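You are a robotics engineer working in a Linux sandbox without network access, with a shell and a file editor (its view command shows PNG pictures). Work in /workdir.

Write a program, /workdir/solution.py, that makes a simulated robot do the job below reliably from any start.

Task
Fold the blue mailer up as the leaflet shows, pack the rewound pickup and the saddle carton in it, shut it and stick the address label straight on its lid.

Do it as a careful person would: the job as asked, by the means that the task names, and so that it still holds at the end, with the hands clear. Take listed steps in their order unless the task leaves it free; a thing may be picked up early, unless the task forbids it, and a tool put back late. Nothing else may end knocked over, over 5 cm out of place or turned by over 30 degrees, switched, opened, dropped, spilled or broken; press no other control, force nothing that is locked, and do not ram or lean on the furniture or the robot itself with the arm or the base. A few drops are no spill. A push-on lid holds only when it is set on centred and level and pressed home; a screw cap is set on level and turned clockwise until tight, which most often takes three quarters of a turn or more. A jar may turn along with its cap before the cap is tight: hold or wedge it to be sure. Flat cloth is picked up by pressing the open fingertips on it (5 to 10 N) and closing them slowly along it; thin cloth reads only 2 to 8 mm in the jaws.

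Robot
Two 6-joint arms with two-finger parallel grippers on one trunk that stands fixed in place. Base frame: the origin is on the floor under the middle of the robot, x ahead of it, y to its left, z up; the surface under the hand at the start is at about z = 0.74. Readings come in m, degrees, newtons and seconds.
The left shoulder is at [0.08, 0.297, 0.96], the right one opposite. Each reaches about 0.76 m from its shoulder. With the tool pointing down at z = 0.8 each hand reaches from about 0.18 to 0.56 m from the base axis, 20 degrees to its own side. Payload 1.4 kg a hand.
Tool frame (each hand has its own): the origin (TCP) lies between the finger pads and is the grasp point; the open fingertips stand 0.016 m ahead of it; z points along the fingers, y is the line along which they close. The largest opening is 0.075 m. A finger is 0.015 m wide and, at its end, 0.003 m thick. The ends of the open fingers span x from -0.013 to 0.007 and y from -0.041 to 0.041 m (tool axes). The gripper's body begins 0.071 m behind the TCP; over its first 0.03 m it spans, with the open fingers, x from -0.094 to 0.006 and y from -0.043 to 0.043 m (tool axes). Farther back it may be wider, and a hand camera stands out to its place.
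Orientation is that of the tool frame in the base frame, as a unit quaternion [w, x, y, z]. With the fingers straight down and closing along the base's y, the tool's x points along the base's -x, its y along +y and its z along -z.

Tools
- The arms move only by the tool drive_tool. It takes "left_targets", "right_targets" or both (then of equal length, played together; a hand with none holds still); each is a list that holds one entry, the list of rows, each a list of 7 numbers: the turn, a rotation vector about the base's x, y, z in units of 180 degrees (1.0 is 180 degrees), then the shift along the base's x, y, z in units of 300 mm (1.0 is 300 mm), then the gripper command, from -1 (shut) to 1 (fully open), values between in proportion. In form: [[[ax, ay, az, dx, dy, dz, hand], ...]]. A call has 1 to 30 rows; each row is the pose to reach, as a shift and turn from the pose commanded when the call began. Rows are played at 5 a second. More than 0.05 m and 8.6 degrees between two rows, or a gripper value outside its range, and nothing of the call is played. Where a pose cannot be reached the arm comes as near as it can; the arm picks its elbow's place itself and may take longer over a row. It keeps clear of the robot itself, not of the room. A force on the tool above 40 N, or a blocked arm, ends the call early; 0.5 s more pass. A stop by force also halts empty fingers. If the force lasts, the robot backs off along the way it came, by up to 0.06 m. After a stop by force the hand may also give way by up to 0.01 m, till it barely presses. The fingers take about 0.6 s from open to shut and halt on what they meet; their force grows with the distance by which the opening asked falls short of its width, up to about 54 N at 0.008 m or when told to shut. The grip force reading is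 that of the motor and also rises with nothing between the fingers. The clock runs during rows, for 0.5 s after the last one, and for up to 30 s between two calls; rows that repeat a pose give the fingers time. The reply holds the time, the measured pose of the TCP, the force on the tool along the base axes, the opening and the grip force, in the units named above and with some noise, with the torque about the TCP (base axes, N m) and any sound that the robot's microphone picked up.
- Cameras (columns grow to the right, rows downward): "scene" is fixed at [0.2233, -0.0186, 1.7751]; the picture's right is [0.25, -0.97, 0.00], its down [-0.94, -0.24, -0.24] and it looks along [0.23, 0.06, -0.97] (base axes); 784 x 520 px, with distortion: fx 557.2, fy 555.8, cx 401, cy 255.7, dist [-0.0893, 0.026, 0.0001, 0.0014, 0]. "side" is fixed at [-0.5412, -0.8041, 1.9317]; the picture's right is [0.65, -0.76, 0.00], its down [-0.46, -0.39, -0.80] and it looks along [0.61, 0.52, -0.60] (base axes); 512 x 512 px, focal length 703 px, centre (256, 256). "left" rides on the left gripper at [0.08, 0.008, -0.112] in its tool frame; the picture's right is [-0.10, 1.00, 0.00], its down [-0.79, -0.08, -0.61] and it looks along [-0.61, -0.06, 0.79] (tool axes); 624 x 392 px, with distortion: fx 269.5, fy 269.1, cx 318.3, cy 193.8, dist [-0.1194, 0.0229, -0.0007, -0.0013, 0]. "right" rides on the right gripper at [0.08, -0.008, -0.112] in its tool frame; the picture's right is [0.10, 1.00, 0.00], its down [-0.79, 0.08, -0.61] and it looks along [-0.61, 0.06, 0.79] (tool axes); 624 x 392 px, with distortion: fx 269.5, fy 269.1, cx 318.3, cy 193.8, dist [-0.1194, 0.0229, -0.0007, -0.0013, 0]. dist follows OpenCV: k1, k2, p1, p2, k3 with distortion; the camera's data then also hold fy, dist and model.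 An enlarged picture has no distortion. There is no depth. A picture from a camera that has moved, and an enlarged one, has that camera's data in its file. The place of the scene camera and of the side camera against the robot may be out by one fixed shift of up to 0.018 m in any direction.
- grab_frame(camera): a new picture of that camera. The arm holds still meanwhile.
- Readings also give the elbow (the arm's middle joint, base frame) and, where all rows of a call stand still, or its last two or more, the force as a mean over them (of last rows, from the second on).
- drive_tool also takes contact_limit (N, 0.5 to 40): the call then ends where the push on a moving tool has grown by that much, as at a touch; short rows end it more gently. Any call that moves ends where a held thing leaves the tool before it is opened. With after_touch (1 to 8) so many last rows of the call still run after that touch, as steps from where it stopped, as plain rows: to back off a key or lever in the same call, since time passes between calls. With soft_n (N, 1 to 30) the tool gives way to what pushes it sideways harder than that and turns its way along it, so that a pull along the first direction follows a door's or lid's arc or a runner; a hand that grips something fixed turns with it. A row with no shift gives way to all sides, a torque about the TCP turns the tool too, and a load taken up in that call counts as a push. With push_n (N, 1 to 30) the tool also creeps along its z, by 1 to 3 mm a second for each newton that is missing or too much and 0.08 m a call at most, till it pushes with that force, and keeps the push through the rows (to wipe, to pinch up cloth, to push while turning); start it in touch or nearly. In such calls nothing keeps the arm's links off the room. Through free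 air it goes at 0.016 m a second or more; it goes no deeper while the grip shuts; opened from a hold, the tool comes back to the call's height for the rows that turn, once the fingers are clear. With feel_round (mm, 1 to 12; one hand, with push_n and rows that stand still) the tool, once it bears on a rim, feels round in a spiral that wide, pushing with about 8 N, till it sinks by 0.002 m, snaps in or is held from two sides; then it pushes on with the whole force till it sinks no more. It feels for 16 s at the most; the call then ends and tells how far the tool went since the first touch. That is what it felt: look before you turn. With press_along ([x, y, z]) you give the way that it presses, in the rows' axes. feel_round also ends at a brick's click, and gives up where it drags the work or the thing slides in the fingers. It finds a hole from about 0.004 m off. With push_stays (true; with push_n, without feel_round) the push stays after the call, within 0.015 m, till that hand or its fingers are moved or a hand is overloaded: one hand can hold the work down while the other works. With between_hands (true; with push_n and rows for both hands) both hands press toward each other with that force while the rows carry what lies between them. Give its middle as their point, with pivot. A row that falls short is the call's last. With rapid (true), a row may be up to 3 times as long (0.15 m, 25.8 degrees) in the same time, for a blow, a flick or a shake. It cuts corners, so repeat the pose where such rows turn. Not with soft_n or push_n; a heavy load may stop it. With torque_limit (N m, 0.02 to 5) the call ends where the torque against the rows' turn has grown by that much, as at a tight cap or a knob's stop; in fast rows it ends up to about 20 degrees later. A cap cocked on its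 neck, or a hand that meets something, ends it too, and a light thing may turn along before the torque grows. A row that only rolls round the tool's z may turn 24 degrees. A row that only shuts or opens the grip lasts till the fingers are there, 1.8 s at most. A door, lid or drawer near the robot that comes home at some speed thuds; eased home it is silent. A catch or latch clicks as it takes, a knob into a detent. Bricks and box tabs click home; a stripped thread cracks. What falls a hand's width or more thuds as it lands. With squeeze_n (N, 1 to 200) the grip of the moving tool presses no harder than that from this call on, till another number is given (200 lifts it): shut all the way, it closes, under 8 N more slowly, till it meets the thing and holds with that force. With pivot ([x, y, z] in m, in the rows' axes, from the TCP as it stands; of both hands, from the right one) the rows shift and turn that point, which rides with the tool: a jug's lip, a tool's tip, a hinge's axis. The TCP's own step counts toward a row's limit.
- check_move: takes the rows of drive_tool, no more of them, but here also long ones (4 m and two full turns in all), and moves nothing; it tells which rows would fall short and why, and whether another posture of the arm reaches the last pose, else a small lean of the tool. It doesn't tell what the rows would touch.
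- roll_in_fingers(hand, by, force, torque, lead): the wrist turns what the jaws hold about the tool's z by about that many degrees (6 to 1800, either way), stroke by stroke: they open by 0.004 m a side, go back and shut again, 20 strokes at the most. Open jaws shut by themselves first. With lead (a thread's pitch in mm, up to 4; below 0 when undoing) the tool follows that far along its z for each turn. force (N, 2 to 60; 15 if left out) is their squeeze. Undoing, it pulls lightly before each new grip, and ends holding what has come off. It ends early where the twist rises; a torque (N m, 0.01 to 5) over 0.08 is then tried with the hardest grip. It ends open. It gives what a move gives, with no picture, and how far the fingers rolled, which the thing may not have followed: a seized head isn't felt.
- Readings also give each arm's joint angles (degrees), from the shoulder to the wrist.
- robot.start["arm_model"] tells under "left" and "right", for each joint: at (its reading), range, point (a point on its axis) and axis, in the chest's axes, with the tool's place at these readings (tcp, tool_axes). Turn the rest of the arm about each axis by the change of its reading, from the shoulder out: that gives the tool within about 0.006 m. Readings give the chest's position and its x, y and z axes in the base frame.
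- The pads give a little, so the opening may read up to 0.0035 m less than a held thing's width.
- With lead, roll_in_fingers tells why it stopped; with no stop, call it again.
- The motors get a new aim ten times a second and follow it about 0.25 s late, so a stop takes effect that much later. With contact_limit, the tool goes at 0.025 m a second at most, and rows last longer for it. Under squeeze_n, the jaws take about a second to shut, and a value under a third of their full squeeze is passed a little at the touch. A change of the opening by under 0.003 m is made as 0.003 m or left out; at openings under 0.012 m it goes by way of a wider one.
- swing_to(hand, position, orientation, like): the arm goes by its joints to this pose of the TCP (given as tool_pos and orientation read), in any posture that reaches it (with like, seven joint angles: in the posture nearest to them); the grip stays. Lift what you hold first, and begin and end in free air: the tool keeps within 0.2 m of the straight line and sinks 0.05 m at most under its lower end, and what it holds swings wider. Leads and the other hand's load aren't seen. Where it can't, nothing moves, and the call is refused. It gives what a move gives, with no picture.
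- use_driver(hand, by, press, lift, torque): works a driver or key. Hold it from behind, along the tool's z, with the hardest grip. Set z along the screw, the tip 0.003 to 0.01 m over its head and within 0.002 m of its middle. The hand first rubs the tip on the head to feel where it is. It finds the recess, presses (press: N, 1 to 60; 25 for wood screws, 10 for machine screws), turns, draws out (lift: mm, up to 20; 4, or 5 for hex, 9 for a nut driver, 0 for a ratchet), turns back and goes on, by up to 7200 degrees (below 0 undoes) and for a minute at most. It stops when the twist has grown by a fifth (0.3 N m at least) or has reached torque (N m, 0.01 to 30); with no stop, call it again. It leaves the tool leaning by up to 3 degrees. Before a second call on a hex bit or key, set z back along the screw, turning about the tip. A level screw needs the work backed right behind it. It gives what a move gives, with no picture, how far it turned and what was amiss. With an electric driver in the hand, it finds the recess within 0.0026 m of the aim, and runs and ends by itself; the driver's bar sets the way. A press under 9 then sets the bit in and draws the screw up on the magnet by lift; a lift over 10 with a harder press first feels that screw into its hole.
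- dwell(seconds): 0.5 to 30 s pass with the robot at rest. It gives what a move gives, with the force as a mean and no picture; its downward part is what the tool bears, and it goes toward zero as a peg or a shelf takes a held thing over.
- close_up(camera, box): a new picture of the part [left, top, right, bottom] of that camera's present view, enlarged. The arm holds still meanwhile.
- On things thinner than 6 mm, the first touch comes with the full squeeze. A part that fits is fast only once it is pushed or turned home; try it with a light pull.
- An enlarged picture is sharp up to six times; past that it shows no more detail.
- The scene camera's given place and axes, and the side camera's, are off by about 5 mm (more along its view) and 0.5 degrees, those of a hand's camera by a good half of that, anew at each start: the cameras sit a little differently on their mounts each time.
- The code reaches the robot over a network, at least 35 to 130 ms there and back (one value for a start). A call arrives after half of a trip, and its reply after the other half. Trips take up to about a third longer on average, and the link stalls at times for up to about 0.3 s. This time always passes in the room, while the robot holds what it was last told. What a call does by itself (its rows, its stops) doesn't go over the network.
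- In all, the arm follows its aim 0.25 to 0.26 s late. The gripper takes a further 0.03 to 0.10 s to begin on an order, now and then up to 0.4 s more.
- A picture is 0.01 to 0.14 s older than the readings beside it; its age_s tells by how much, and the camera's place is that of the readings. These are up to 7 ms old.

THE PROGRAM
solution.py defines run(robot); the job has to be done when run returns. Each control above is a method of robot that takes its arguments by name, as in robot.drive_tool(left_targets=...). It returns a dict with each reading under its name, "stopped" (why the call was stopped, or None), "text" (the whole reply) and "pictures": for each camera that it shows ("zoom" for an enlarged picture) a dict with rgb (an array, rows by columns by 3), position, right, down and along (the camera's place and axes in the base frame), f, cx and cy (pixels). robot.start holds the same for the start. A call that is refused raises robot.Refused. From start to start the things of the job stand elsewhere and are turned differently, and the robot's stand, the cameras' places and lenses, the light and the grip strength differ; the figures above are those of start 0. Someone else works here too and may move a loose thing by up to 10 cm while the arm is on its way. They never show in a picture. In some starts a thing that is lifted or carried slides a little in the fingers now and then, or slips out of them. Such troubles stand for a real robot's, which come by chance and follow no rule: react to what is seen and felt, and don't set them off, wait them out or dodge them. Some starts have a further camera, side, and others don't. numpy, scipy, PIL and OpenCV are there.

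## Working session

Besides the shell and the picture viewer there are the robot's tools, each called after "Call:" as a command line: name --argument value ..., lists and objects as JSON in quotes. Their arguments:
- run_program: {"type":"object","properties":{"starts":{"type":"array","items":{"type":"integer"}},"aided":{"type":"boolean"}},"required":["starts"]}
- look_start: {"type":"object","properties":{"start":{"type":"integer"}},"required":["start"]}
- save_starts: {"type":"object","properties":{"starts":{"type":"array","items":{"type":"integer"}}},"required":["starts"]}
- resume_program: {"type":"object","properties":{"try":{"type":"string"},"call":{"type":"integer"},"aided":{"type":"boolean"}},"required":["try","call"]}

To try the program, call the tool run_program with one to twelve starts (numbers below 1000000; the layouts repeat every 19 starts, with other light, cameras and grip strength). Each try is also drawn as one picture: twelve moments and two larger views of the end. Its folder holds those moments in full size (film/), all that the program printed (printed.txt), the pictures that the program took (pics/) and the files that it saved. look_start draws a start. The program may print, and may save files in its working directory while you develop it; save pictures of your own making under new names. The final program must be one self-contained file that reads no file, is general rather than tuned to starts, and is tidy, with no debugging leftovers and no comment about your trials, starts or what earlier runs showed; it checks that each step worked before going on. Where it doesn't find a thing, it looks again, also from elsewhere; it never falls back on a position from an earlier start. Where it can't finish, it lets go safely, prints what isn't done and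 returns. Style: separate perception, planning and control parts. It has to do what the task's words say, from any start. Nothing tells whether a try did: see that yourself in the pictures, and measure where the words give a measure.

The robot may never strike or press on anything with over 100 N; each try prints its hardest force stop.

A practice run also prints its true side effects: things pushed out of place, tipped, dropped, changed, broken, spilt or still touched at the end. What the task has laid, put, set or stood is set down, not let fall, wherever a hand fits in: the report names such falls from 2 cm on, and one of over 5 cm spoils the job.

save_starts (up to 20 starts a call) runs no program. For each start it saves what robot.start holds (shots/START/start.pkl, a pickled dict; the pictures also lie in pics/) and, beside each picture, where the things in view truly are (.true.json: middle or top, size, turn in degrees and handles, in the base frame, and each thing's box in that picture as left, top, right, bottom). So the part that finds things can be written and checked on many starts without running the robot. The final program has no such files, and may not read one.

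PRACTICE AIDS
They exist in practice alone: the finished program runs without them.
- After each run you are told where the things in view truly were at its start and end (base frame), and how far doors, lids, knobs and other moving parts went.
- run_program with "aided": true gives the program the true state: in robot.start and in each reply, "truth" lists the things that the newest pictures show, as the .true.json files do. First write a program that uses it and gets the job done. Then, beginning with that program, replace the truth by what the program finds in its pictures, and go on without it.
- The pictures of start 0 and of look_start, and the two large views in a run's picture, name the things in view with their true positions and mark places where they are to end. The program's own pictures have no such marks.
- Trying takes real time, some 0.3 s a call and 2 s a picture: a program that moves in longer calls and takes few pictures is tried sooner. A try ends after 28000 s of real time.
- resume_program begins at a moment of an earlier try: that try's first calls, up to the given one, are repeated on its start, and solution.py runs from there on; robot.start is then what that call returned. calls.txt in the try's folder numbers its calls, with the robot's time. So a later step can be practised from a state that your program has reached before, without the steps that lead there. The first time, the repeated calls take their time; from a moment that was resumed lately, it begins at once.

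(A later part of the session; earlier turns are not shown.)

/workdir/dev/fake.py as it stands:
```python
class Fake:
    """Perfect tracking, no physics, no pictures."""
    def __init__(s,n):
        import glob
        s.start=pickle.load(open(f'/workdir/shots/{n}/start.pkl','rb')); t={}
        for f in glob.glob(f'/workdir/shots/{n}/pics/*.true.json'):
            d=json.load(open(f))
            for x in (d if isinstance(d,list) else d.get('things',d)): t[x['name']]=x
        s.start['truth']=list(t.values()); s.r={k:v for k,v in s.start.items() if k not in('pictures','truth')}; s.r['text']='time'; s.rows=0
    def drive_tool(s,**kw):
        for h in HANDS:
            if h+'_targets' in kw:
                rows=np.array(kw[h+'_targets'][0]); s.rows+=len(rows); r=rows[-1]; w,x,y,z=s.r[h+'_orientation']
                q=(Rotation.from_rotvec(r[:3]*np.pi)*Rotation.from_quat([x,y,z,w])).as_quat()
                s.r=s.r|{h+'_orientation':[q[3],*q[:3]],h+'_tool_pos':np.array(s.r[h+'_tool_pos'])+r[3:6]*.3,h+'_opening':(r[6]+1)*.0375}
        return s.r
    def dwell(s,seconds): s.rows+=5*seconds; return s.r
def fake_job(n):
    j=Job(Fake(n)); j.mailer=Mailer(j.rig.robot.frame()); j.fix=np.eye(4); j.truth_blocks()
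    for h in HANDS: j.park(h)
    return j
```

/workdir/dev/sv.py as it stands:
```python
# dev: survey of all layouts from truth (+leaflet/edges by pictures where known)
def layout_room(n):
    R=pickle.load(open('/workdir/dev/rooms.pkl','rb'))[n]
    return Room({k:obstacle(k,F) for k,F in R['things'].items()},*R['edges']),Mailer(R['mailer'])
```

```bash
cd /workdir; ls; wc -l src/*.py dev/job.py dev/cal.py dev/harness.py dev/fake.py dev/dry.py
```

```text
__pycache__
dev
pics
runs
shots
solution.py
src
start0
    97 src/10_geometry.py
   149 src/20_things.py
   138 src/30_arm.py
   286 src/40_perception.py
   142 src/45_tracking.py
   183 src/50_planning.py
   426 src/55_strokes.py
   158 src/57_places.py
   114 src/60_control.py
   232 src/70_job.py
   103 dev/job.py
   162 dev/cal.py
    57 dev/harness.py
    21 dev/fake.py
    20 dev/dry.py
  2288 total
```

```bash
cd /workdir; cat src/70_job.py
```

```text
# ======================================================================================
# The job
# ======================================================================================

CALIBRATION_POSES = [(0, 0, 0, 0, 170), (25, 30, 80, -30, 110), (-20, -30, 70, 30, 120), (30, -25, -20, 0, 100),
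                     (-15, 30, -70, 20, 120), (20, 0, -100, -20, 130), (-25, 0, 20, 40, 90), (35, 10, 110, 0, 90)]


class Worker:
    """What all steps share: the state of the things, moves through free air, holding and shifting the mailer."""

    def __init__(self, robot):
        self.rig = Rig(robot)
        self.room = Room()
        self.mailer = Mailer(pose(WORK_AREA))
        self.doubts = dict.fromkeys(PANELS, 1.0)
        self.things = {}
        self.pins = {}

    def note(self, name, frame):
        self.things[name], self.room.blocks[name] = frame, obstacle(name, frame)

    def observe(self, camera):
        """Look at the mailer and take it as this camera has it; gives whether it was made out."""
        rig = self.rig
        view = rig.look(camera) if camera in HANDS else rig.look(camera, self.mailer.point(0, 20, 40), 230)
        solid = np.concatenate([np.c_[rig.balls(hand)[0], BALL_RADII] for hand in HANDS])
        doubts = {name: max(doubt, 2 + 3 * (self.mailer.angles[name] > 8)) for name, doubt in self.doubts.items()}
        sight = see_mailer(view, self.mailer, solid, doubts | ({} if self.mailer.angles["base"] else {"base": 1e-6}))
        if sight.good:
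            self.mailer = sight.levelled(rig.tip(camera)[:3, 3] if camera in HANDS else self.mailer.point(0, 0))
            self.mailer = self.mailer.folded({"base": round(self.mailer.angles["base"], 3)})
            self.doubts = sight.doubts
        return sight.good

    def go(self, hand, goal, opening):
        rig = self.rig
        start = rig.tip(hand), rig.grip[hand]
        return rig.follow(hand, plan_route(rig.arms[hand], self.room, self.mailer, start, (goal, opening), rig.balls(OTHER[hand])))

    def park(self, hand, opening=0.0):
        self.unpin(hand)
        goal = natural_pose(self.rig.arms[hand], (300, -SIDE[hand] * 430, 1000))
        if np.linalg.norm((goal - self.rig.tip(hand))[:3, 3]) > 30:
            self.go(hand, goal, opening)

    def make_room(self, hand, stops):
        """Take the other hand away if it is near these stops."""
        if OTHER[hand] not in self.pins and gaps(swept(self.rig.arms[hand], stops[::2]), self.rig.balls(OTHER[hand])).min() < 35:
            self.park(OTHER[hand])

    def pinning(self, hand):
        """The spheres of the other arm if it holds the card down."""
        return self.rig.balls(OTHER[hand]) if OTHER[hand] in self.pins else None

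    def pin(self, way, stops):
        """Have the other hand hold the card down for a way's stops, unless it does so well enough already."""
        rig, hand = self.rig, OTHER[way.hand]
        old = self.pins.get(hand, [None])[0]
        if old and min(np.linalg.norm(old.mailer.point(x, y) - old.pose[:3, 3]) for x, y, _ in way.spots) < 12:
            clear = all(self.room.slack(rig.balls(hand), stop.mailer, old.touch)[0] > -3 for stop in stops[::2])
            if clear and plan_stroke(rig.arms[way.hand], self.room, stops) + 1 > plan_stroke(rig.arms[way.hand], self.room, stops, rig.balls(hand)):
                return
        pin = best_pin(rig.arms, self.room, self.mailer, way, stops)
        if pin is None:
            raise Trouble("no place to hold the mailer down")
        for either in HANDS:
            self.unpin(either)
        self.make_room(hand, [pin])
        self.go(hand, pose(15 * Z) @ pin.pose, 0)
        rig.follow(hand, [Stop(pin.pose, self.mailer, 0, -Z, speed=30), pin])
        self.pins[hand] = [pin, Stop(pin.pose, self.mailer, speed=40), Stop(pose(15 * Z) @ pin.pose, self.mailer)]

    def hold(self, way):
        """Have a hand do a way's strokes but for leaving the card, so that it holds the mailer for the other."""
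        self.park(OTHER[way.hand])
        self.approach(way.hand, sum(self.choose([way])[1], []))
        take, there, back = self.choose([way])[1]
        self.play(way.hand, take + there, hold=3)
        self.pins[way.hand] = (take + there)[-1:] + back

    def unpin(self, hand):
        if hand in self.pins:
            self.rig.follow(hand, self.pins.pop(hand)[1:])

    def choose(self, ways, others=None):
        """The best of some ways and its strokes."""
        cost, way, strokes = best_way(self.rig.arms, self.room, self.mailer, ways, others)
        if way is None:
            raise Trouble("no way to reach the card")
        return way, strokes

    def way_for(self, *steps):
        """The way to do the first of some steps, after sliding the mailer to a better place if need be."""
        for attempt in range(4):
            cost, way, _ = best_way(self.rig.arms, self.room, self.mailer, steps[0](self.mailer))
            if cost < 3.5 + attempt:
                break
            goal = place_for(self.rig.arms, self.room, self.mailer, steps)
            if goal is None or np.allclose(goal, self.mailer.frame):
                break
            self.slide(goal)
        if way is None:
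            raise Trouble("no place for the mailer where the card can be reached")
        return way

    def carrying(self, ways, goal):
        """The best of some grips, with the mailer slid to a place or as near to it as one grip allows."""
        for share in (1, 0.75, 0.5, 0.3) if goal is not None else ():
            part_way = blend(self.mailer.frame, goal, share)
            way = best_way(self.rig.arms, self.room, self.mailer, [carried(way, part_way) for way in ways])[1]
            if way:
                return way
        return None

    def slide(self, goal):
        way = self.carrying(holding_ways(self.mailer), goal)
        if way is None:
            raise Trouble("no way to slide the mailer")
        self.perform(way)

    def approach(self, hand, stops):
        """Bring a hand to the first of some stops and look at the mailer from there."""
        self.unpin(hand)
        self.make_room(hand, stops)
        self.go(hand, stops[0].pose, stops[0].opening)
        self.observe(hand)

    def play(self, hand, stops, hold=1):
        if stops:
            self.rig.follow(hand, stops, hold)
            self.expect(stops[-1].mailer)

    def expect(self, mailer):
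        self.doubts |= {name: 12.0 for name in PANELS if abs(mailer.angles[name] - self.mailer.angles[name]) > 4}
        self.mailer = mailer

    def perform(self, way, seconds=0, held=False, finish=None):
        """Take up the card, bend it, hold it so for a while or finish it off, and leave it; the other hand may hold it already."""
        hand, other = way.hand, OTHER[way.hand]
        if way.lifts and self.mailer.rise(way.lifts) < 6:
            self.perform(self.choose(pry_ways(self.mailer, way.lifts))[0])
        take, there, back = self.choose([way])[1]
        slides = not np.allclose(back[-1].mailer.frame, self.mailer.frame)
        self.unpin(hand)
        if way.spots:
            self.pin(way, take if slides else take + there + back)
        elif not held:
            self.park(other)
        self.approach(hand, sum(self.choose([way], None if slides else self.pinning(hand))[1], []))
        take, there, back = self.choose([way], None if slides else self.pinning(hand))[1]
        self.play(hand, take, hold=2)
        if slides:
            self.park(other)
        self.play(hand, there)
        if seconds:
            self.rig.wait(seconds)
        if finish:
            finish(hand, there[-1])
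        self.play(hand, back)
        self.observe(hand)

    def transfer(self, name, goals):
        """Take a thing from where it lies to one of some (pose, cost) goals."""
        rig = self.rig
        way, (take, there, back) = self.choose(transfer_ways(name, self.things[name], goals))
        hand, arm = way.hand, rig.arms[way.hand]
        self.park(OTHER[hand])
        self.unpin(hand)
        self.go(hand, take[0].pose, take[0].opening)
        self.play(hand, take, hold=3)
        self.play(hand, there[:1])
        del self.room.blocks[name]
        corners = box_corners(np.maximum(np.subtract(SIZES[name], 18), 0), (0, 0, 12))[::2]
        arm.load = apply(inverse(take[-1].pose) @ self.things[name], corners)
        self.go(hand, there[1].pose, there[1].opening)
        arm.load = NO_LOAD
        self.play(hand, there[2:])
        self.play(hand, back)
        self.note(name, back[0].pose @ inverse(take[-1].pose) @ self.things[name])

    def clear_table(self):
        """Set the things that are to be packed aside, if they lie where the work will be."""
        for name in sorted(ITEMS, key=lambda name: distance_from_work(self.mailer, self.things[name])):
            now = max(FAR_ENOUGH - distance_from_work(self.mailer, self.things[name]), 0) / 12
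            places = [place for place in parking_places(self.rig.arms["left"], self.room, self.mailer, name) if place[1] < now - 2.5]
            if places:
                self.transfer(name, places[:40:2])


class Folder(Worker):
    """The steps of the leaflet."""

    def raise_walls(self):
        self.perform(self.way_for(raise_ways, lay_ways), 8)
        self.lay_down()
        self.perform(self.way_for(front_ways, overfold_ways), 15)
        self.perform(self.way_for(overfold_ways), 15)

    def lay_down(self):
        self.perform(self.choose(tip_ways(self.mailer))[0])
        ways = lay_ways(self.mailer)
        goal = place_for(self.rig.arms, self.room, ways[0].strokes(self.mailer)[-1][-1].mailer, [front_ways, overfold_ways])
        self.perform(self.carrying(ways, goal) or self.choose(ways)[0])

    def fold_ears(self):
        for side, wall in itertools.product(HANDS, ("back", "front")):
            self.perform(self.way_for(functools.partial(ear_ways, wall=wall, side=side)), 4)

    def roll_side(self, side, braced):
        self.perform(self.way_for(functools.partial(stand_ways, side=side)), 4)
        if braced:
            self.hold(self.way_for(functools.partial(brace_ways, side=OTHER[side])))
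        self.perform(self.choose(roll_ways(self.mailer, side, braced), self.pinning(side) if braced else None)[0], held=braced, finish=self.latch)

    def latch(self, hand, pinch):
        """Pinch a rolled wall so that its tab lies over the slot; then lightly, and slide down it to drag the tab in."""
        def at(down, opening, force=0.0):
            return Stop(pose(-down * Z) @ pinch.pose, self.mailer, opening, -force * Z, speed=30)

        rig, clicks = self.rig, self.rig.clicks
        for squeeze in (11, 9, 14):
            rig.follow(hand, [at(0, 0)], 5)
            rig.follow(hand, [at(0, 15)], 3)
            rig.follow(hand, [at(0, 0)], 8, squeeze_n=squeeze)
            for force in (10, 15, 20, 25):
                rig.follow(hand, [at(force / 2.5, 0, force)], 2)
                if pinch.pose[2, 3] - rig.tip(hand)[2, 3] > 10:
                    break
            rig.follow(hand, [at(14, 0), at(14, 15), at(0, 15)], squeeze_n=200)
            if rig.clicks > clicks:
                return
```

```bash
cd /workdir; cat src/55_strokes.py
```

```text
# ======================================================================================
# Planning: the strokes that fold the card
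# ======================================================================================

def all_attitudes():
    """The hand's axes for every lean up to 72 degrees and every roll."""
    leans = [np.eye(3)] + [turn((cos(way), sin(way), 0), 12 * ring) for ring in range(1, 7)
                           for way in np.arange(0, 360, 360 / (8, 12, 18, 24, 36, 36)[ring - 1])]
    return np.array([lean @ turn(Z, roll) @ DOWN for lean in leans for roll in np.arange(0, 360, 22.5)])


ATTITUDES = all_attitudes()
LEANS = np.degrees(np.arccos(-ATTITUDES[:, 2, 2]))
LIFT_OPENING = 44.0
PIN_FORCE = 22.0
OUTER, INNER = -1, 1
TIP_BALLS = HAND_BALLS[HAND_BALLS[:, 2] > -50]


def tip_poses(mailer, point, *normals):
    """Poses of the shut fingers whose tip rests, at a point, on planes with these normals."""
    axes = mailer.frame[:3, :3] @ ATTITUDES
    return pose(point + sum((np.abs(normal @ axes) @ (6.5, 3, 0))[:, None] * normal for normal in normals), axes)


def grip_axes(panel, slope, slant, sign):
    """Axes, in the flat blank's frame, of a hand that meets a panel's free edge.

    The fingers close across a plane that rises from the crease at the slope, and slant within that plane."""
    back = turn(Z, slant) @ PANELS[panel].outward
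    return turn(PANELS[panel].axis, slope) @ np.c_[np.cross(back, sign * Z), sign * Z, -back]


def grip_pose(mailer, panel, tip, slant, sign):
    """The fingers on both faces of a panel, their tips at a point of the flat blank."""
    return mailer.panel_frames()[panel] @ pose((*tip, CARD / 2), grip_axes(panel, 0, slant, sign))


def push_stop(mailer, panel, point, force=0.0, gap=0.0, face=OUTER, finger=0, opening=0.0, touch=(), attitudes=ATTITUDES,
              flank=8.0, **more):
    """One finger (1 or -1), or both shut (0), on a face of a panel, the tip over a point of the flat blank.

    Where the finger leans past the panel's edge, its flank bears on that edge instead, which is avoided beyond some millimetres."""
    frame, outline, axes = mailer.panel_frames()[panel], PANELS[panel], mailer.frame[:3, :3] @ attitudes
    centres, radii = np.split(TIP_BALLS[finger * TIP_BALLS[:, 1] >= 0], [3], 1)
    balls = centres @ np.swapaxes(frame[:3, :3].T @ axes, 1, 2)
    beside = np.maximum(((balls[..., :2] + point) @ outline.normals.T - outline.limits).max(-1), 0)
    reach = np.sqrt(np.maximum(radii.T ** 2 - beside ** 2, 0))
    depths = np.where((reach > 0) | (radii.T < 1.6), reach - face * balls[..., 2], -np.inf)
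    depth = depths.max(1)
    heights = CARD / 2 + face * (CARD / 2 + gap + depth)
    places = apply(frame, np.c_[np.tile(point, (len(depth), 1)), heights]) - finger * opening / 2 * axes[:, :, 1]
    stop = Stop(pose(places, axes), mailer, opening, -face * force * frame[:3, 2], (panel, *touch), **more)
    stop.cost += 1.7 * (1 + attitudes[:, 2, 2]) + ((depth - depths[:, radii[:, 0] < 2].max(1)) / flank) ** 2
    return stop


def bent(mailer, shares, slope):
    """The mailer with a chain of creases bent further, each by its share, until the last panel has a slope."""
    more = max(slope - sum(mailer.angles[name] for name in shares), 0)
    return mailer.folded({name: mailer.angles[name] + share * more for name, share in shares.items()})


def pad_stop(mailer, panel, shares, point, lean, slant, sign, below=0.0, beyond=0.0, press=0.0, lift=0.0,
             opening=LIFT_OPENING, speed=30):
    """The end of the outer finger's pad at a point of a panel's underside, or below it or farther in."""
    frame = mailer.panel_frames()[panel]
    along = -frame[:3, :3] @ PANELS[panel].outward
    axes = mailer.frame[:3, :3] @ grip_axes(panel, 90 - lean, slant, sign)
    at = apply(frame, (*point, 0)) + beyond * along - below * Z
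    at[2] = max(at[2], mailer.frame[2, 3] + 3 * sin(lean) + 6 * abs(sin(slant)))
    return Stop(pose(at + sign * axes[:, 1] * opening / 2, axes), mailer, opening, press * along + lift * frame[:3, 2],
                ("table", *shares), speed=speed)


def pry_stroke(mailer, panel, edge, shares, slope, slant, sign):
    """Press a finger's pad against a cut edge that lies on the table and draw it up by friction."""
    def stop(state, **more):
        return pad_stop(state, panel, shares, edge, 7, slant, sign, **more)

    stops = [stop(mailer, below=-22, beyond=-6, speed=50), stop(mailer, below=9, beyond=-6, lift=-3.5),
             stop(mailer, below=9, beyond=5, press=7, lift=-3.5), stop(mailer, below=9, beyond=5, press=7, lift=-3)]
    stops += [stop(bent(mailer, shares, part * slope), beyond=5, press=7, lift=1.5 + part, speed=10 + 15 * part) for part in (0.1, 0.3, 0.5, 0.75, 1)]
    raised = stops[-1].mailer
    stops.append(stop(raised, beyond=-10, speed=60))
    stops[-1].mailer = mailer.sprung_back({name: raised.angles[name] for name in shares})
    return stops[:4], stops[4:-1], stops[-1:]


def scoop_stroke(mailer, panel, edge, tip, shares, slope, slant, sign):
    """Bring a finger under the edge of a panel that stands a little off the table, slide in and grip it."""
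    def stop(state, lean, slanted, point=edge, **more):
        return pad_stop(state, panel, shares, point, lean, slanted * slant, sign, **more)

    stops = [stop(mailer, 12, 0.3, below=-20, beyond=-9, speed=50), stop(mailer, 12, 0.3, below=9, beyond=-9, lift=-1.5),
             stop(mailer, 12, 0.3, below=9, beyond=2, press=4.5, lift=-1.5)]
    for part in (0.4, 0.55, 0.7, 0.85, 1):
        stops.append(stop(bent(mailer, shares, part * slope), 12 + (78 - slope) * (part - 0.25) / 0.75, part,
                          below=4, beyond=4 * part + 2, press=5 - 3 * part, lift=1))
    state = stops[-1].mailer
    stops.append(stop(state, 90 - slope, 1, tip, opening=16))
    stops[-1].ignore = (panel,)
    return stops + [Stop(grip_pose(state, panel, tip, slant, sign), state, 0, touch=("table", *shares), ignore=(panel,), speed=25)]


def hold_down(mailer, wall, angle, opening):
    """The force with which a hand that turns a wall has to keep the base on the table."""
    return -Z * (0 if opening else 0.7 + mailer.torque(wall, angle) / 80)


def ear_grip(mailer, wall, side, tip, slant, sign):
    """Makes the stops of a hand that holds a wall's ear; the ear may be bent to any angle that leaves it room."""
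    s, w, ear = SIDE[side], 1 if wall == "back" else -1, f"{side} {wall} ear"

    def stop(angle, opening=0.0, back=0.0, bends=np.arange(0, 61, 7.5), speed=45):
        bends = np.array([bend for bend in bends if 43.5 * sin(bend - 4) * -cos(angle) < 3.5 * sin(angle)] or [0])
        poses = [grip_pose(mailer.folded({wall: angle, ear: bend}), ear, (s * tip[0], w * tip[1]), s * w * slant, sign)
                 @ pose(-back * Z) for bend in bends]
        return Stop(poses, mailer.folded({wall: angle}), opening, hold_down(mailer, wall, angle, opening),
                    ("table", wall, f"{side} wing"), (ear,), bends ** 2 / 2500, speed)
    return stop


def turn_and_leave(stop, mailer, wall, ear, first, top):
    """Turn a gripped wall to an angle; then back to where it will rest, and let go."""
    rested = mailer.sprung_back({wall: top}, held=True)
    rest, bend = rested.angles[wall], mailer.angles[ear] / 2
    there = [stop(angle) for angle in np.linspace(first, top, 2 + int((top - first) / 13))[1:-1]] + [stop(top, bends=[-6 if top < 120 else 0])]
    back = [stop(angle, speed=60) for angle in np.linspace(top, rest, 5)[1:]]
    for part, share in zip(back, (0.75, 0.5, 0.25, 0)):
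        part.force = share * there[-1].force - (1 - share) * 0.7 * Z
    leave = [stop(rest, 26, away, np.maximum(bend + np.array([-15, -7, 0, 7]), 0), 60) for away in (0, 22, 45)]
    leave[-1].mailer = rested
    return there, back + leave


def raise_stroke(mailer, wall, side, top, tip, slope, slant, sign):
    """Scoop up an ear and turn its wall up by it: the stops to take hold, to turn, and to leave."""
    s, w, ear = SIDE[side], 1 if wall == "back" else -1, f"{side} {wall} ear"
    take = scoop_stroke(mailer, ear, (s * 127.5, w * 76), (s * tip[0], w * tip[1]), {ear: 1}, slope, s * w * slant, sign)
    mailer = mailer.sprung_back({ear: slope})
    return take, *turn_and_leave(ear_grip(mailer, wall, side, tip, slant, sign), mailer, wall, ear, mailer.angles[wall], top)


def regrip_stroke(mailer, wall, side, top, tip, ahead, slant, sign):
    """Grip the ear of a half-raised wall, the hand some degrees ahead of the wall, and turn the wall on."""
    ear, stop = f"{side} {wall} ear", ear_grip(mailer, wall, side, tip, slant, sign)
    first, bends = mailer.angles[wall] + ahead, np.maximum(mailer.angles[ear] + np.array([-15, -7, 0, 7]), 0)
    take = [stop(first, opening, away, bends) for opening, away in ((48, 45), (48, 22), (48, 0), (0, 0))]
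    for part in take[:-1]:
        part.mailer = mailer
        part.poses[:, :3, 3] += stop(mailer.angles[wall], bends=bends[:1]).pose[:3, 3] - take[-1].pose[:3, 3]
    return take, *turn_and_leave(stop, mailer, wall, ear, first, top)


def edge_hold_stroke(mailer, panel, crease, angle, tip, depth, slant, sign):
    """Grip a raised panel, which brings a crease to an angle, just to have a hold on the mailer."""
    def stop(opening, away, state):
        axes = grip_pose(held, panel, tip, slant, sign)[:3, :3]
        return Stop(pose(grip_pose(state, panel, tip, slant, sign)[:3, 3], axes) @ pose(-away * Z), state, opening,
                    -Z * (0 if opening else 0.7), ("table", *(name for name in PANELS if PANELS[name].parent == panel)), (panel,))

    held = mailer.folded({crease: angle})
    opened = [stop(44, part * depth, mailer) for part in (0, 0.5, 1)]
    return opened[::-1] + [stop(0, 0, held)], [], opened


def tipped(mailer, tilt=None):
    """The mailer rocked back until it lies on its lid, with its base and front wall in the air; or part of the way."""
    back = mailer.angles["back"] - (0 if mailer.angles["base"] > 10 else 3)
    return mailer.folded({"back": back, "base": back if tilt is None else tilt})


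def tip_stroke(mailer, along):
    """Press the half-raised lid down to the table, where it stays."""
    def press(share, gap=0.0):
        return push_stop(tipped(mailer, share * tipped(mailer).angles["base"]), "lid", (along, 135), gap=gap, face=INNER, speed=45,
                         touch=("table", "back"))
    return [press(0, 14), press(0)], [press(share) for share in (0.3, 0.6, 0.9)], [press(1, 25)]


def lay_stroke(mailer, along, first, top, slant, sign):
    """Grip the front wall of the tipped mailer, the fingers at some slope, and lay the base down with that wall upright."""
    def stop(tilt, slope, opening=0.0, away=0.0, state=None):
        held = mailer.folded({"base": tilt, "front": slope - tilt})
        grip = grip_pose(held, "front", (along, -91), slant, sign)
        grip[:3, 3] = grip_pose(state or held, "front", (along, -91), slant, sign)[:3, 3]
        return Stop(grip @ pose(-away * Z), state or held, opening, -Z * (0 if opening else 0.5 + (slope - tilt) / 40),
                    ("table", "front", *EARS["front"]), () if opening else ("front",), speed=60)

    mailer = tipped(mailer)
    tilt, rested = mailer.angles["base"], mailer.sprung_back({"front": top}).folded({"base": 0, "back": mailer.angles["back"] + 3})
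    take = [stop(tilt, first, opening, away, mailer) for opening, away in ((56, 42), (56, 20), (56, 0), (0, 0))]
    there = [stop(tilt * (1 - share), first + share * (top - first)) for share in (0.25, 0.5, 0.75, 1)]
    return take, there, [stop(0, 76), stop(0, 76, 50, 0, rested), stop(0, 76, 50, 30, rested)]


def front_stroke(mailer, along):
    """Push the half-raised front wall right over."""
    def push(angle, load=1.0, gap=0.0, reach=46):
        return push_stop(mailer.folded({"front": angle}), "front", (along, -HALF_DEPTH - reach), load * mailer.torque("front", angle) / reach,
                         gap, touch=EARS["front"], speed=45)

    now, rest = mailer.angles["front"], mailer.sprung_back({"front": FULL_FOLD}, held=True).angles["front"]
    there = [push(angle) for angle in (60, 76, 92, 108, 124, 137, 147) if angle > now + 4]
    return [push(now, 0, 12), push(now, 0)], there, [push(130, 0.6), push(112, 0.3), push(95, 0), push(rest, 0, 10)]


def ear_stroke(mailer, wall, side):
    """Push the ear of a raised wall right round; low down, and dragging it down so that the wall stays up."""
    s, w, ear = SIDE[side], 1 if wall == "back" else -1, f"{side} {wall} ear"

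    def push(angle, load=0.0, gap=0.0, drag=0.0):
        state = mailer.folded({ear: angle, wall: mailer.angles[wall] + drag * max(84 - mailer.angles[wall], 0)})
        stop = push_stop(state, ear, (s * 117, w * (69 - 6 * drag)), load * mailer.torque(ear, angle) / 37, gap, touch=("table", "base"), flank=1.0, speed=55)
        stop.force[2] -= 1.2 * drag * (load > 0)
        return stop

    now = mailer.angles[ear]
    course = ((25, 2, 0), (50, 2, 0), (75, 1.5, 0.3), (100, 1, 0.7), (120, 1, 1), (138, 0.7, 1), (152, 0.5, 1))
    there = [push(angle, load, 0, drag) for angle, load, drag in course if angle > now + 5]
    return [push(now, 0, 13), push(now)], there, [push(130, 0.5, 0, 1), push(105, 0.1, 0, 1), push(88, 0, 3, 1), push(88, 0, 14)]


def side_creases(side):
    return [f"{side} {part}" for part in ("outer", "top", "inner")]


def flap_stop(mailer, side, sign, part, reach, wall, hem, lean, opening=0.0, inward=0.0, up=0.0, gap=0.0, speed=35):
    """The inner finger on a side flap's inner wall, or the outer finger on its outer wall; the fingers close across the creases."""
    s, (outer, top, inner), panel = SIDE[side], side_creases(side), f"{side} {part}"
    ears = [f"{side} {wall} ear" for wall in EARS]
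    angles = {outer: wall, top: min(hem, 90), inner: hem - 90} | dict.fromkeys(ears, wall)
    state = mailer.folded({name: max(angle, mailer.angles[name]) for name, angle in angles.items()})
    attitudes = np.array([grip_axes(outer, 90 - lean, s * slant, sign) for slant in range(-40, 11, 10)])
    stop = push_stop(state, panel, (PANELS[panel].hinge[0] + s * reach, 0), 0, gap, OUTER, sign if panel == inner else -sign, opening,
                     ("table", outer, top, inner), attitudes, speed=speed, ignore=(outer, top, inner, *ears) if panel == outer else ())
    stop.force = mailer.direction(-s * inward, 0, up)
    return stop


def stand_stroke(mailer, side, sign):
    """Get a finger under a side flap and lift it, close to its creases, until its outer wall stands."""
    outer, top, inner = side_creases(side)
    stop = functools.partial(flap_stop, mailer if mailer.rise(inner) > 6 else mailer.folded({top: 24}), side, sign, "inner")
    take = [stop(72, 0, 0, 56, gap=14), stop(44, 0, 0, 58, gap=2)]
    there = [stop(*row) for row in ((33, 10, 36, 58, 0, 0.5, 1), (21, 22, 42, 60, 0, 1, 1), (13, 40, 45, 60, 0, 2, 0.5),
                                    (13, 62, 48, 60, 0, 2, 0), (13, 78, 50, 60, 0, 2, -0.5), (13, 90, 52, 60, 0, 2, -1))]
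    return take, there, [stop(13, 70, 40, 60, speed=60), stop(13, 48, 30, 60, gap=12, speed=60)]


def roll_stroke(mailer, side, sign):
    """Back a side flap's outer wall with one finger, curl the flap over the ears with the other, and pinch it home."""
    stop = functools.partial(flap_stop, mailer, side, sign)
    take = [stop("inner", 13, 0, 0, 60, gap=12), stop("inner", 13, 0, 0, 60)]
    lift = [stop("inner", 13, 64, 42, 60, 12, 1.5, -0.5), stop("inner", 13, 80, 48, 60, 34, 2, -1)]
    curl = [stop("outer", *row) for row in ((37, 90, 50, 60, 40, 2.5, -1), (37, 90, 67, 48, 44, 2.5, -2), (37, 90, 85, 32, 46, 2.5, -2),
                                            (37, 90, 104, 16, 46, 2, -3), (35, 90, 122, 0, 42, 0, -3), (28, 90, 145, 0, 31, -1, -3),
                                            (27, 90, 165, 0, 20, 0, 2), (27, 90, 180, 0, 10, 0, 2))]
    leave = [stop("outer", 12, 90, 180, 0, 22, gap=6.5) for _ in range(2)]
    leave[1].poses = pose(62 * Z) @ leave[1].poses
    return take, lift + curl, leave


def brace_stroke(mailer, side, lean, swing):
    """Lay the slanting edges of the open fingers on both ears of one side and press them down, which stands the walls upright."""
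    s = SIDE[side]
    axes = mailer.frame[:3, :3] @ turn(Z, swing) @ turn(Y, s * lean) @ turn(Z, 90 - 90 * s) @ DOWN

    def stop(share, force, up=0.0, speed=30):
        state = mailer.folded({wall: mailer.angles[wall] + share * (91 - mailer.angles[wall]) for wall in EARS})
        front, back = (apply(state.panel_frames()[f"{side} {wall} ear"], (s * 116, w * 98.3, CARD / 2)) for wall, w in zip(EARS, (-1, 1)))
        opening = np.clip((back - front) @ mailer.direction(0, 1) - 8, 0, FULL_OPENING)
        return Stop(pose((front + back) / 2 + up * Z + axes @ (15, 0, 9), axes), state, opening, -force * Z,
                    ignore=[f"{side} {wall} ear" for wall in EARS], speed=speed)

    return [stop(0, 0, 18), stop(0, 3)], [stop(0, 7), stop(0.5, 9), stop(1, 12)], [stop(1, 0, 4), stop(1, 0, 25, 60)]


def spots_near(x, y, xs, ys):
    """Places to hold the card down, each with a cost for its distance from the best."""
    return [(a, b, np.hypot(a - x, b - y) / 30) for a in xs for b in ys]


def ear_spots(wall, side):
    s, w = SIDE[side], 1 if wall == "back" else -1
    return spots_near(-s * 10, w * 10, [-s * x for x in (10, 35, 50)], [w * y for y in (-15, 10)])


def far_spots(side):
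    return spots_near(-SIDE[side] * 45, 0, [-SIDE[side] * x for x in (25, 45, 60)], (-18, 0, 18))


def pry_ways(mailer, panel):
    """Ways to lift an ear or a side flap that lies on the table, so that it stays a little off it."""
    side, part = panel.split()[:2]
    s = SIDE[side]
    if part in EARS:
        edges, shares, slope, spots = [(s * 127.5, 76 if part == "back" else -76)], {panel: 1}, 42, ear_spots(part, side)
    else:
        edges, shares, slope, spots = [(s * 204.3, y) for y in (-22, 22)], dict(zip(side_creases(side), (0.08, 0.7, 0.22))), 64, far_spots(side)
    return [Way(side, abs(slant) / 10, pry_stroke, panel, edge, shares, slope, slant, sign, spots=spots)
            for edge in edges for slant in (0, 20, -20) for sign in (1, -1)]


def raise_ways(mailer):
    return [Way(hand, (100 - top) / 10, raise_stroke, "back", hand, top, (109, 88), 45, slant, SIDE[hand],
                spots=ear_spots("back", hand), lifts=f"{hand} back ear")
            for hand in HANDS for top in (100, 88) for slant in (31, 34)]


def tip_ways(mailer):
    return [Way(hand, 0, tip_stroke, SIDE[hand] * 45) for hand in HANDS]


def lay_ways(mailer):
    return [Way(hand, (first - 60) / 25 + (100 - top) / 40 + slant / 40, lay_stroke, SIDE[hand] * 32, first, top, SIDE[hand] * slant, sign)
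            for hand in HANDS for first in (60, 76) for top in (100, 90) for slant in (0, 22) for sign in (1, -1)]


def front_ways(mailer):
    return [Way(hand, along / 60, front_stroke, SIDE[hand] * along,
                spots=spots_near(0, 15, [-SIDE[hand] * x for x in (0, 15, 30, 45)], (10, 30))) for hand in HANDS for along in (22, 40)]


def overfold_ways(mailer):
    return [Way(hand, ahead / 25 + mailer.angles[f"{OTHER[hand]} back ear"] / 10, regrip_stroke, "back", hand, 143, (111, 85), ahead, slant, -SIDE[hand],
                spots=spots_near(-SIDE[hand] * 120, 0, [-SIDE[hand] * x for x in (120, 135, 165)], (-30, 0)))
            for hand in HANDS for ahead in (12, 22) for slant in (55, 59)]


def ear_ways(mailer, wall, side):
    return [Way(side, 0, ear_stroke, wall, side, spots=far_spots(side))]


def stand_ways(mailer, side):
    return [Way(side, 0, stand_stroke, side, sign, spots=far_spots(side), lifts=f"{side} inner") for sign in (1, -1)]


def roll_ways(mailer, side, braced=False):
    return [Way(side, 0, roll_stroke, side, sign, spots=() if braced else far_spots(side)) for sign in (1, -1)]


def brace_ways(mailer, side):
    return [Way(side, abs(lean - 42) / 8 + abs(swing) / 15, brace_stroke, side, lean, swing) for lean in (42, 34) for swing in (0, 15, -15, 28, -28)]


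def ear_hold_stroke(mailer, wall, side, slant, sign):
    """Scoop up the ear of a flat wall just to have a hold on the mailer."""
    take = raise_stroke(mailer, wall, side, 0, (105, 80), 45, slant, sign)[0]
    held = take[-1]
    leave = [Stop(held.pose @ pose(-away * Z), held.mailer, 18, touch=held.touch, ignore=held.ignore) for away in (0, 20, 45)]
    leave[-1].mailer = mailer.sprung_back({f"{side} {wall} ear": 45})
    return take, [], leave


def holding_ways(mailer):
    """Ways to take hold of the mailer in order to slide it."""
    ways = []
    for hand, (wall, angle) in itertools.product(HANDS, ((wall, mailer.angles[wall]) for wall in EARS)):
        s = SIDE[hand]
        if angle < 12:
            ways += [Way(hand, 3 + abs(slant) / 30, ear_hold_stroke, wall, hand, slant, s, spots=ear_spots(wall, hand), lifts=f"{hand} {wall} ear")
                     for slant in (0, 20, -15)]
        elif wall == "front" and angle > 40:
            ways += [Way(hand, 0.3, edge_hold_stroke, wall, wall, max(76, angle), (s * 30, -93), 42, s * slant, sign) for slant in (0, 25) for sign in (1, -1)]
    return ways


def carry(stop, goal):
    """Stops that slide the mailer to another place while the hand holds it as at this stop."""
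    start = stop.mailer.frame
    count = int(np.ceil(np.linalg.norm((goal - start)[:2, 3]) / 50 + np.linalg.norm(turn_between(start, goal)) / 14 - 0.01))
    return [stop.at(blend(start, goal, (i + 1) / count)) for i in range(count)]


def transfer_stroke(mailer, name, start, goal, pitch, roll):
    """Grip a thing across its width and lift it; lower it at a goal; and leave it."""
    width, grip = SIZES[name][1], pose((0, 0, 5), turn(Y, pitch) @ turn(Z, roll) @ DOWN)

    def stop(frame, up, opening, speed=55):
        return Stop(pose(up * Z) @ frame @ grip, mailer, opening, touch=("table", "base"), ignore=(name,), speed=speed)

    wide, tight, loose = min(width + 30, 72), width - 5, width + 7
    take = [stop(start, 60, wide), stop(start, 25, wide), stop(start, 0, wide, 40), stop(start, 0, tight, 30)]
    there = [stop(start, 45, tight), stop(goal, 80, tight), stop(goal, 40, tight), stop(goal, 12, tight), stop(goal, -1, tight, 25)]
    return take, there, [stop(goal, 0, loose, 25), stop(goal, 35, loose), stop(goal, 75, loose)]


def transfer_ways(name, start, goals):
    """Ways to take a thing to one of some (pose, cost) goals."""
    return [Way(hand, cost + abs(pitch) / 30, transfer_stroke, name, start, goal @ pose(axes=turn(Z, flip)), pitch, roll)
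            for hand in HANDS for goal, cost in goals for flip in (0, 180) for roll in (0, 180) for pitch in (0, 16, -16)]


def lying_flat(mailer):
    return [name for name in PANELS if mailer.panel_frames()[name][2, 2] > 0.995]


def pin_stop(mailer, spots, aside=0.0):
    """The stop of a hand that holds the card down, at best leaning aside (along X) by some degrees; spots are (x, y, cost)."""
    steep = LEANS < 50
    leaning = 2.7 * ((ATTITUDES[steep, :2, 2] + (sin(aside), 0)) ** 2).sum(1) * (3 if aside else 1)
    cost = np.concatenate([leaning + extra for _, _, extra in spots])
    poses = np.concatenate([tip_poses(mailer, mailer.point(x, y, CARD), Z)[steep] for x, y, _ in spots])
    return Stop(poses, mailer, 0, -PIN_FORCE * Z, ("table", *lying_flat(mailer)), cost=cost, speed=30)


def plan_pin(arm, room, stop, states, others):
    """Choose a pinning pose that is clear of the other arm and of the mailer in all its states."""
    order = np.argsort(stop.cost)
    best = np.inf
    for first in range(0, len(order), 400):
        chosen = order[first:first + 400]
        if stop.cost[chosen[0]] > best:
            break
        cost = rate(arm, room, stop, chosen, others)
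        for state in states:
            chosen, cost = chosen[np.isfinite(cost)], cost[np.isfinite(cost)]
            later = Stop(stop.poses, state, stop.opening, touch=stop.touch, cost=stop.cost)
            cost = np.maximum(cost, rate(arm, room, later, chosen, None))
        if cost.min(initial=np.inf) < best:
            best, stop.pose = cost.min(), stop.poses[chosen[cost.argmin()]]
    return best
```

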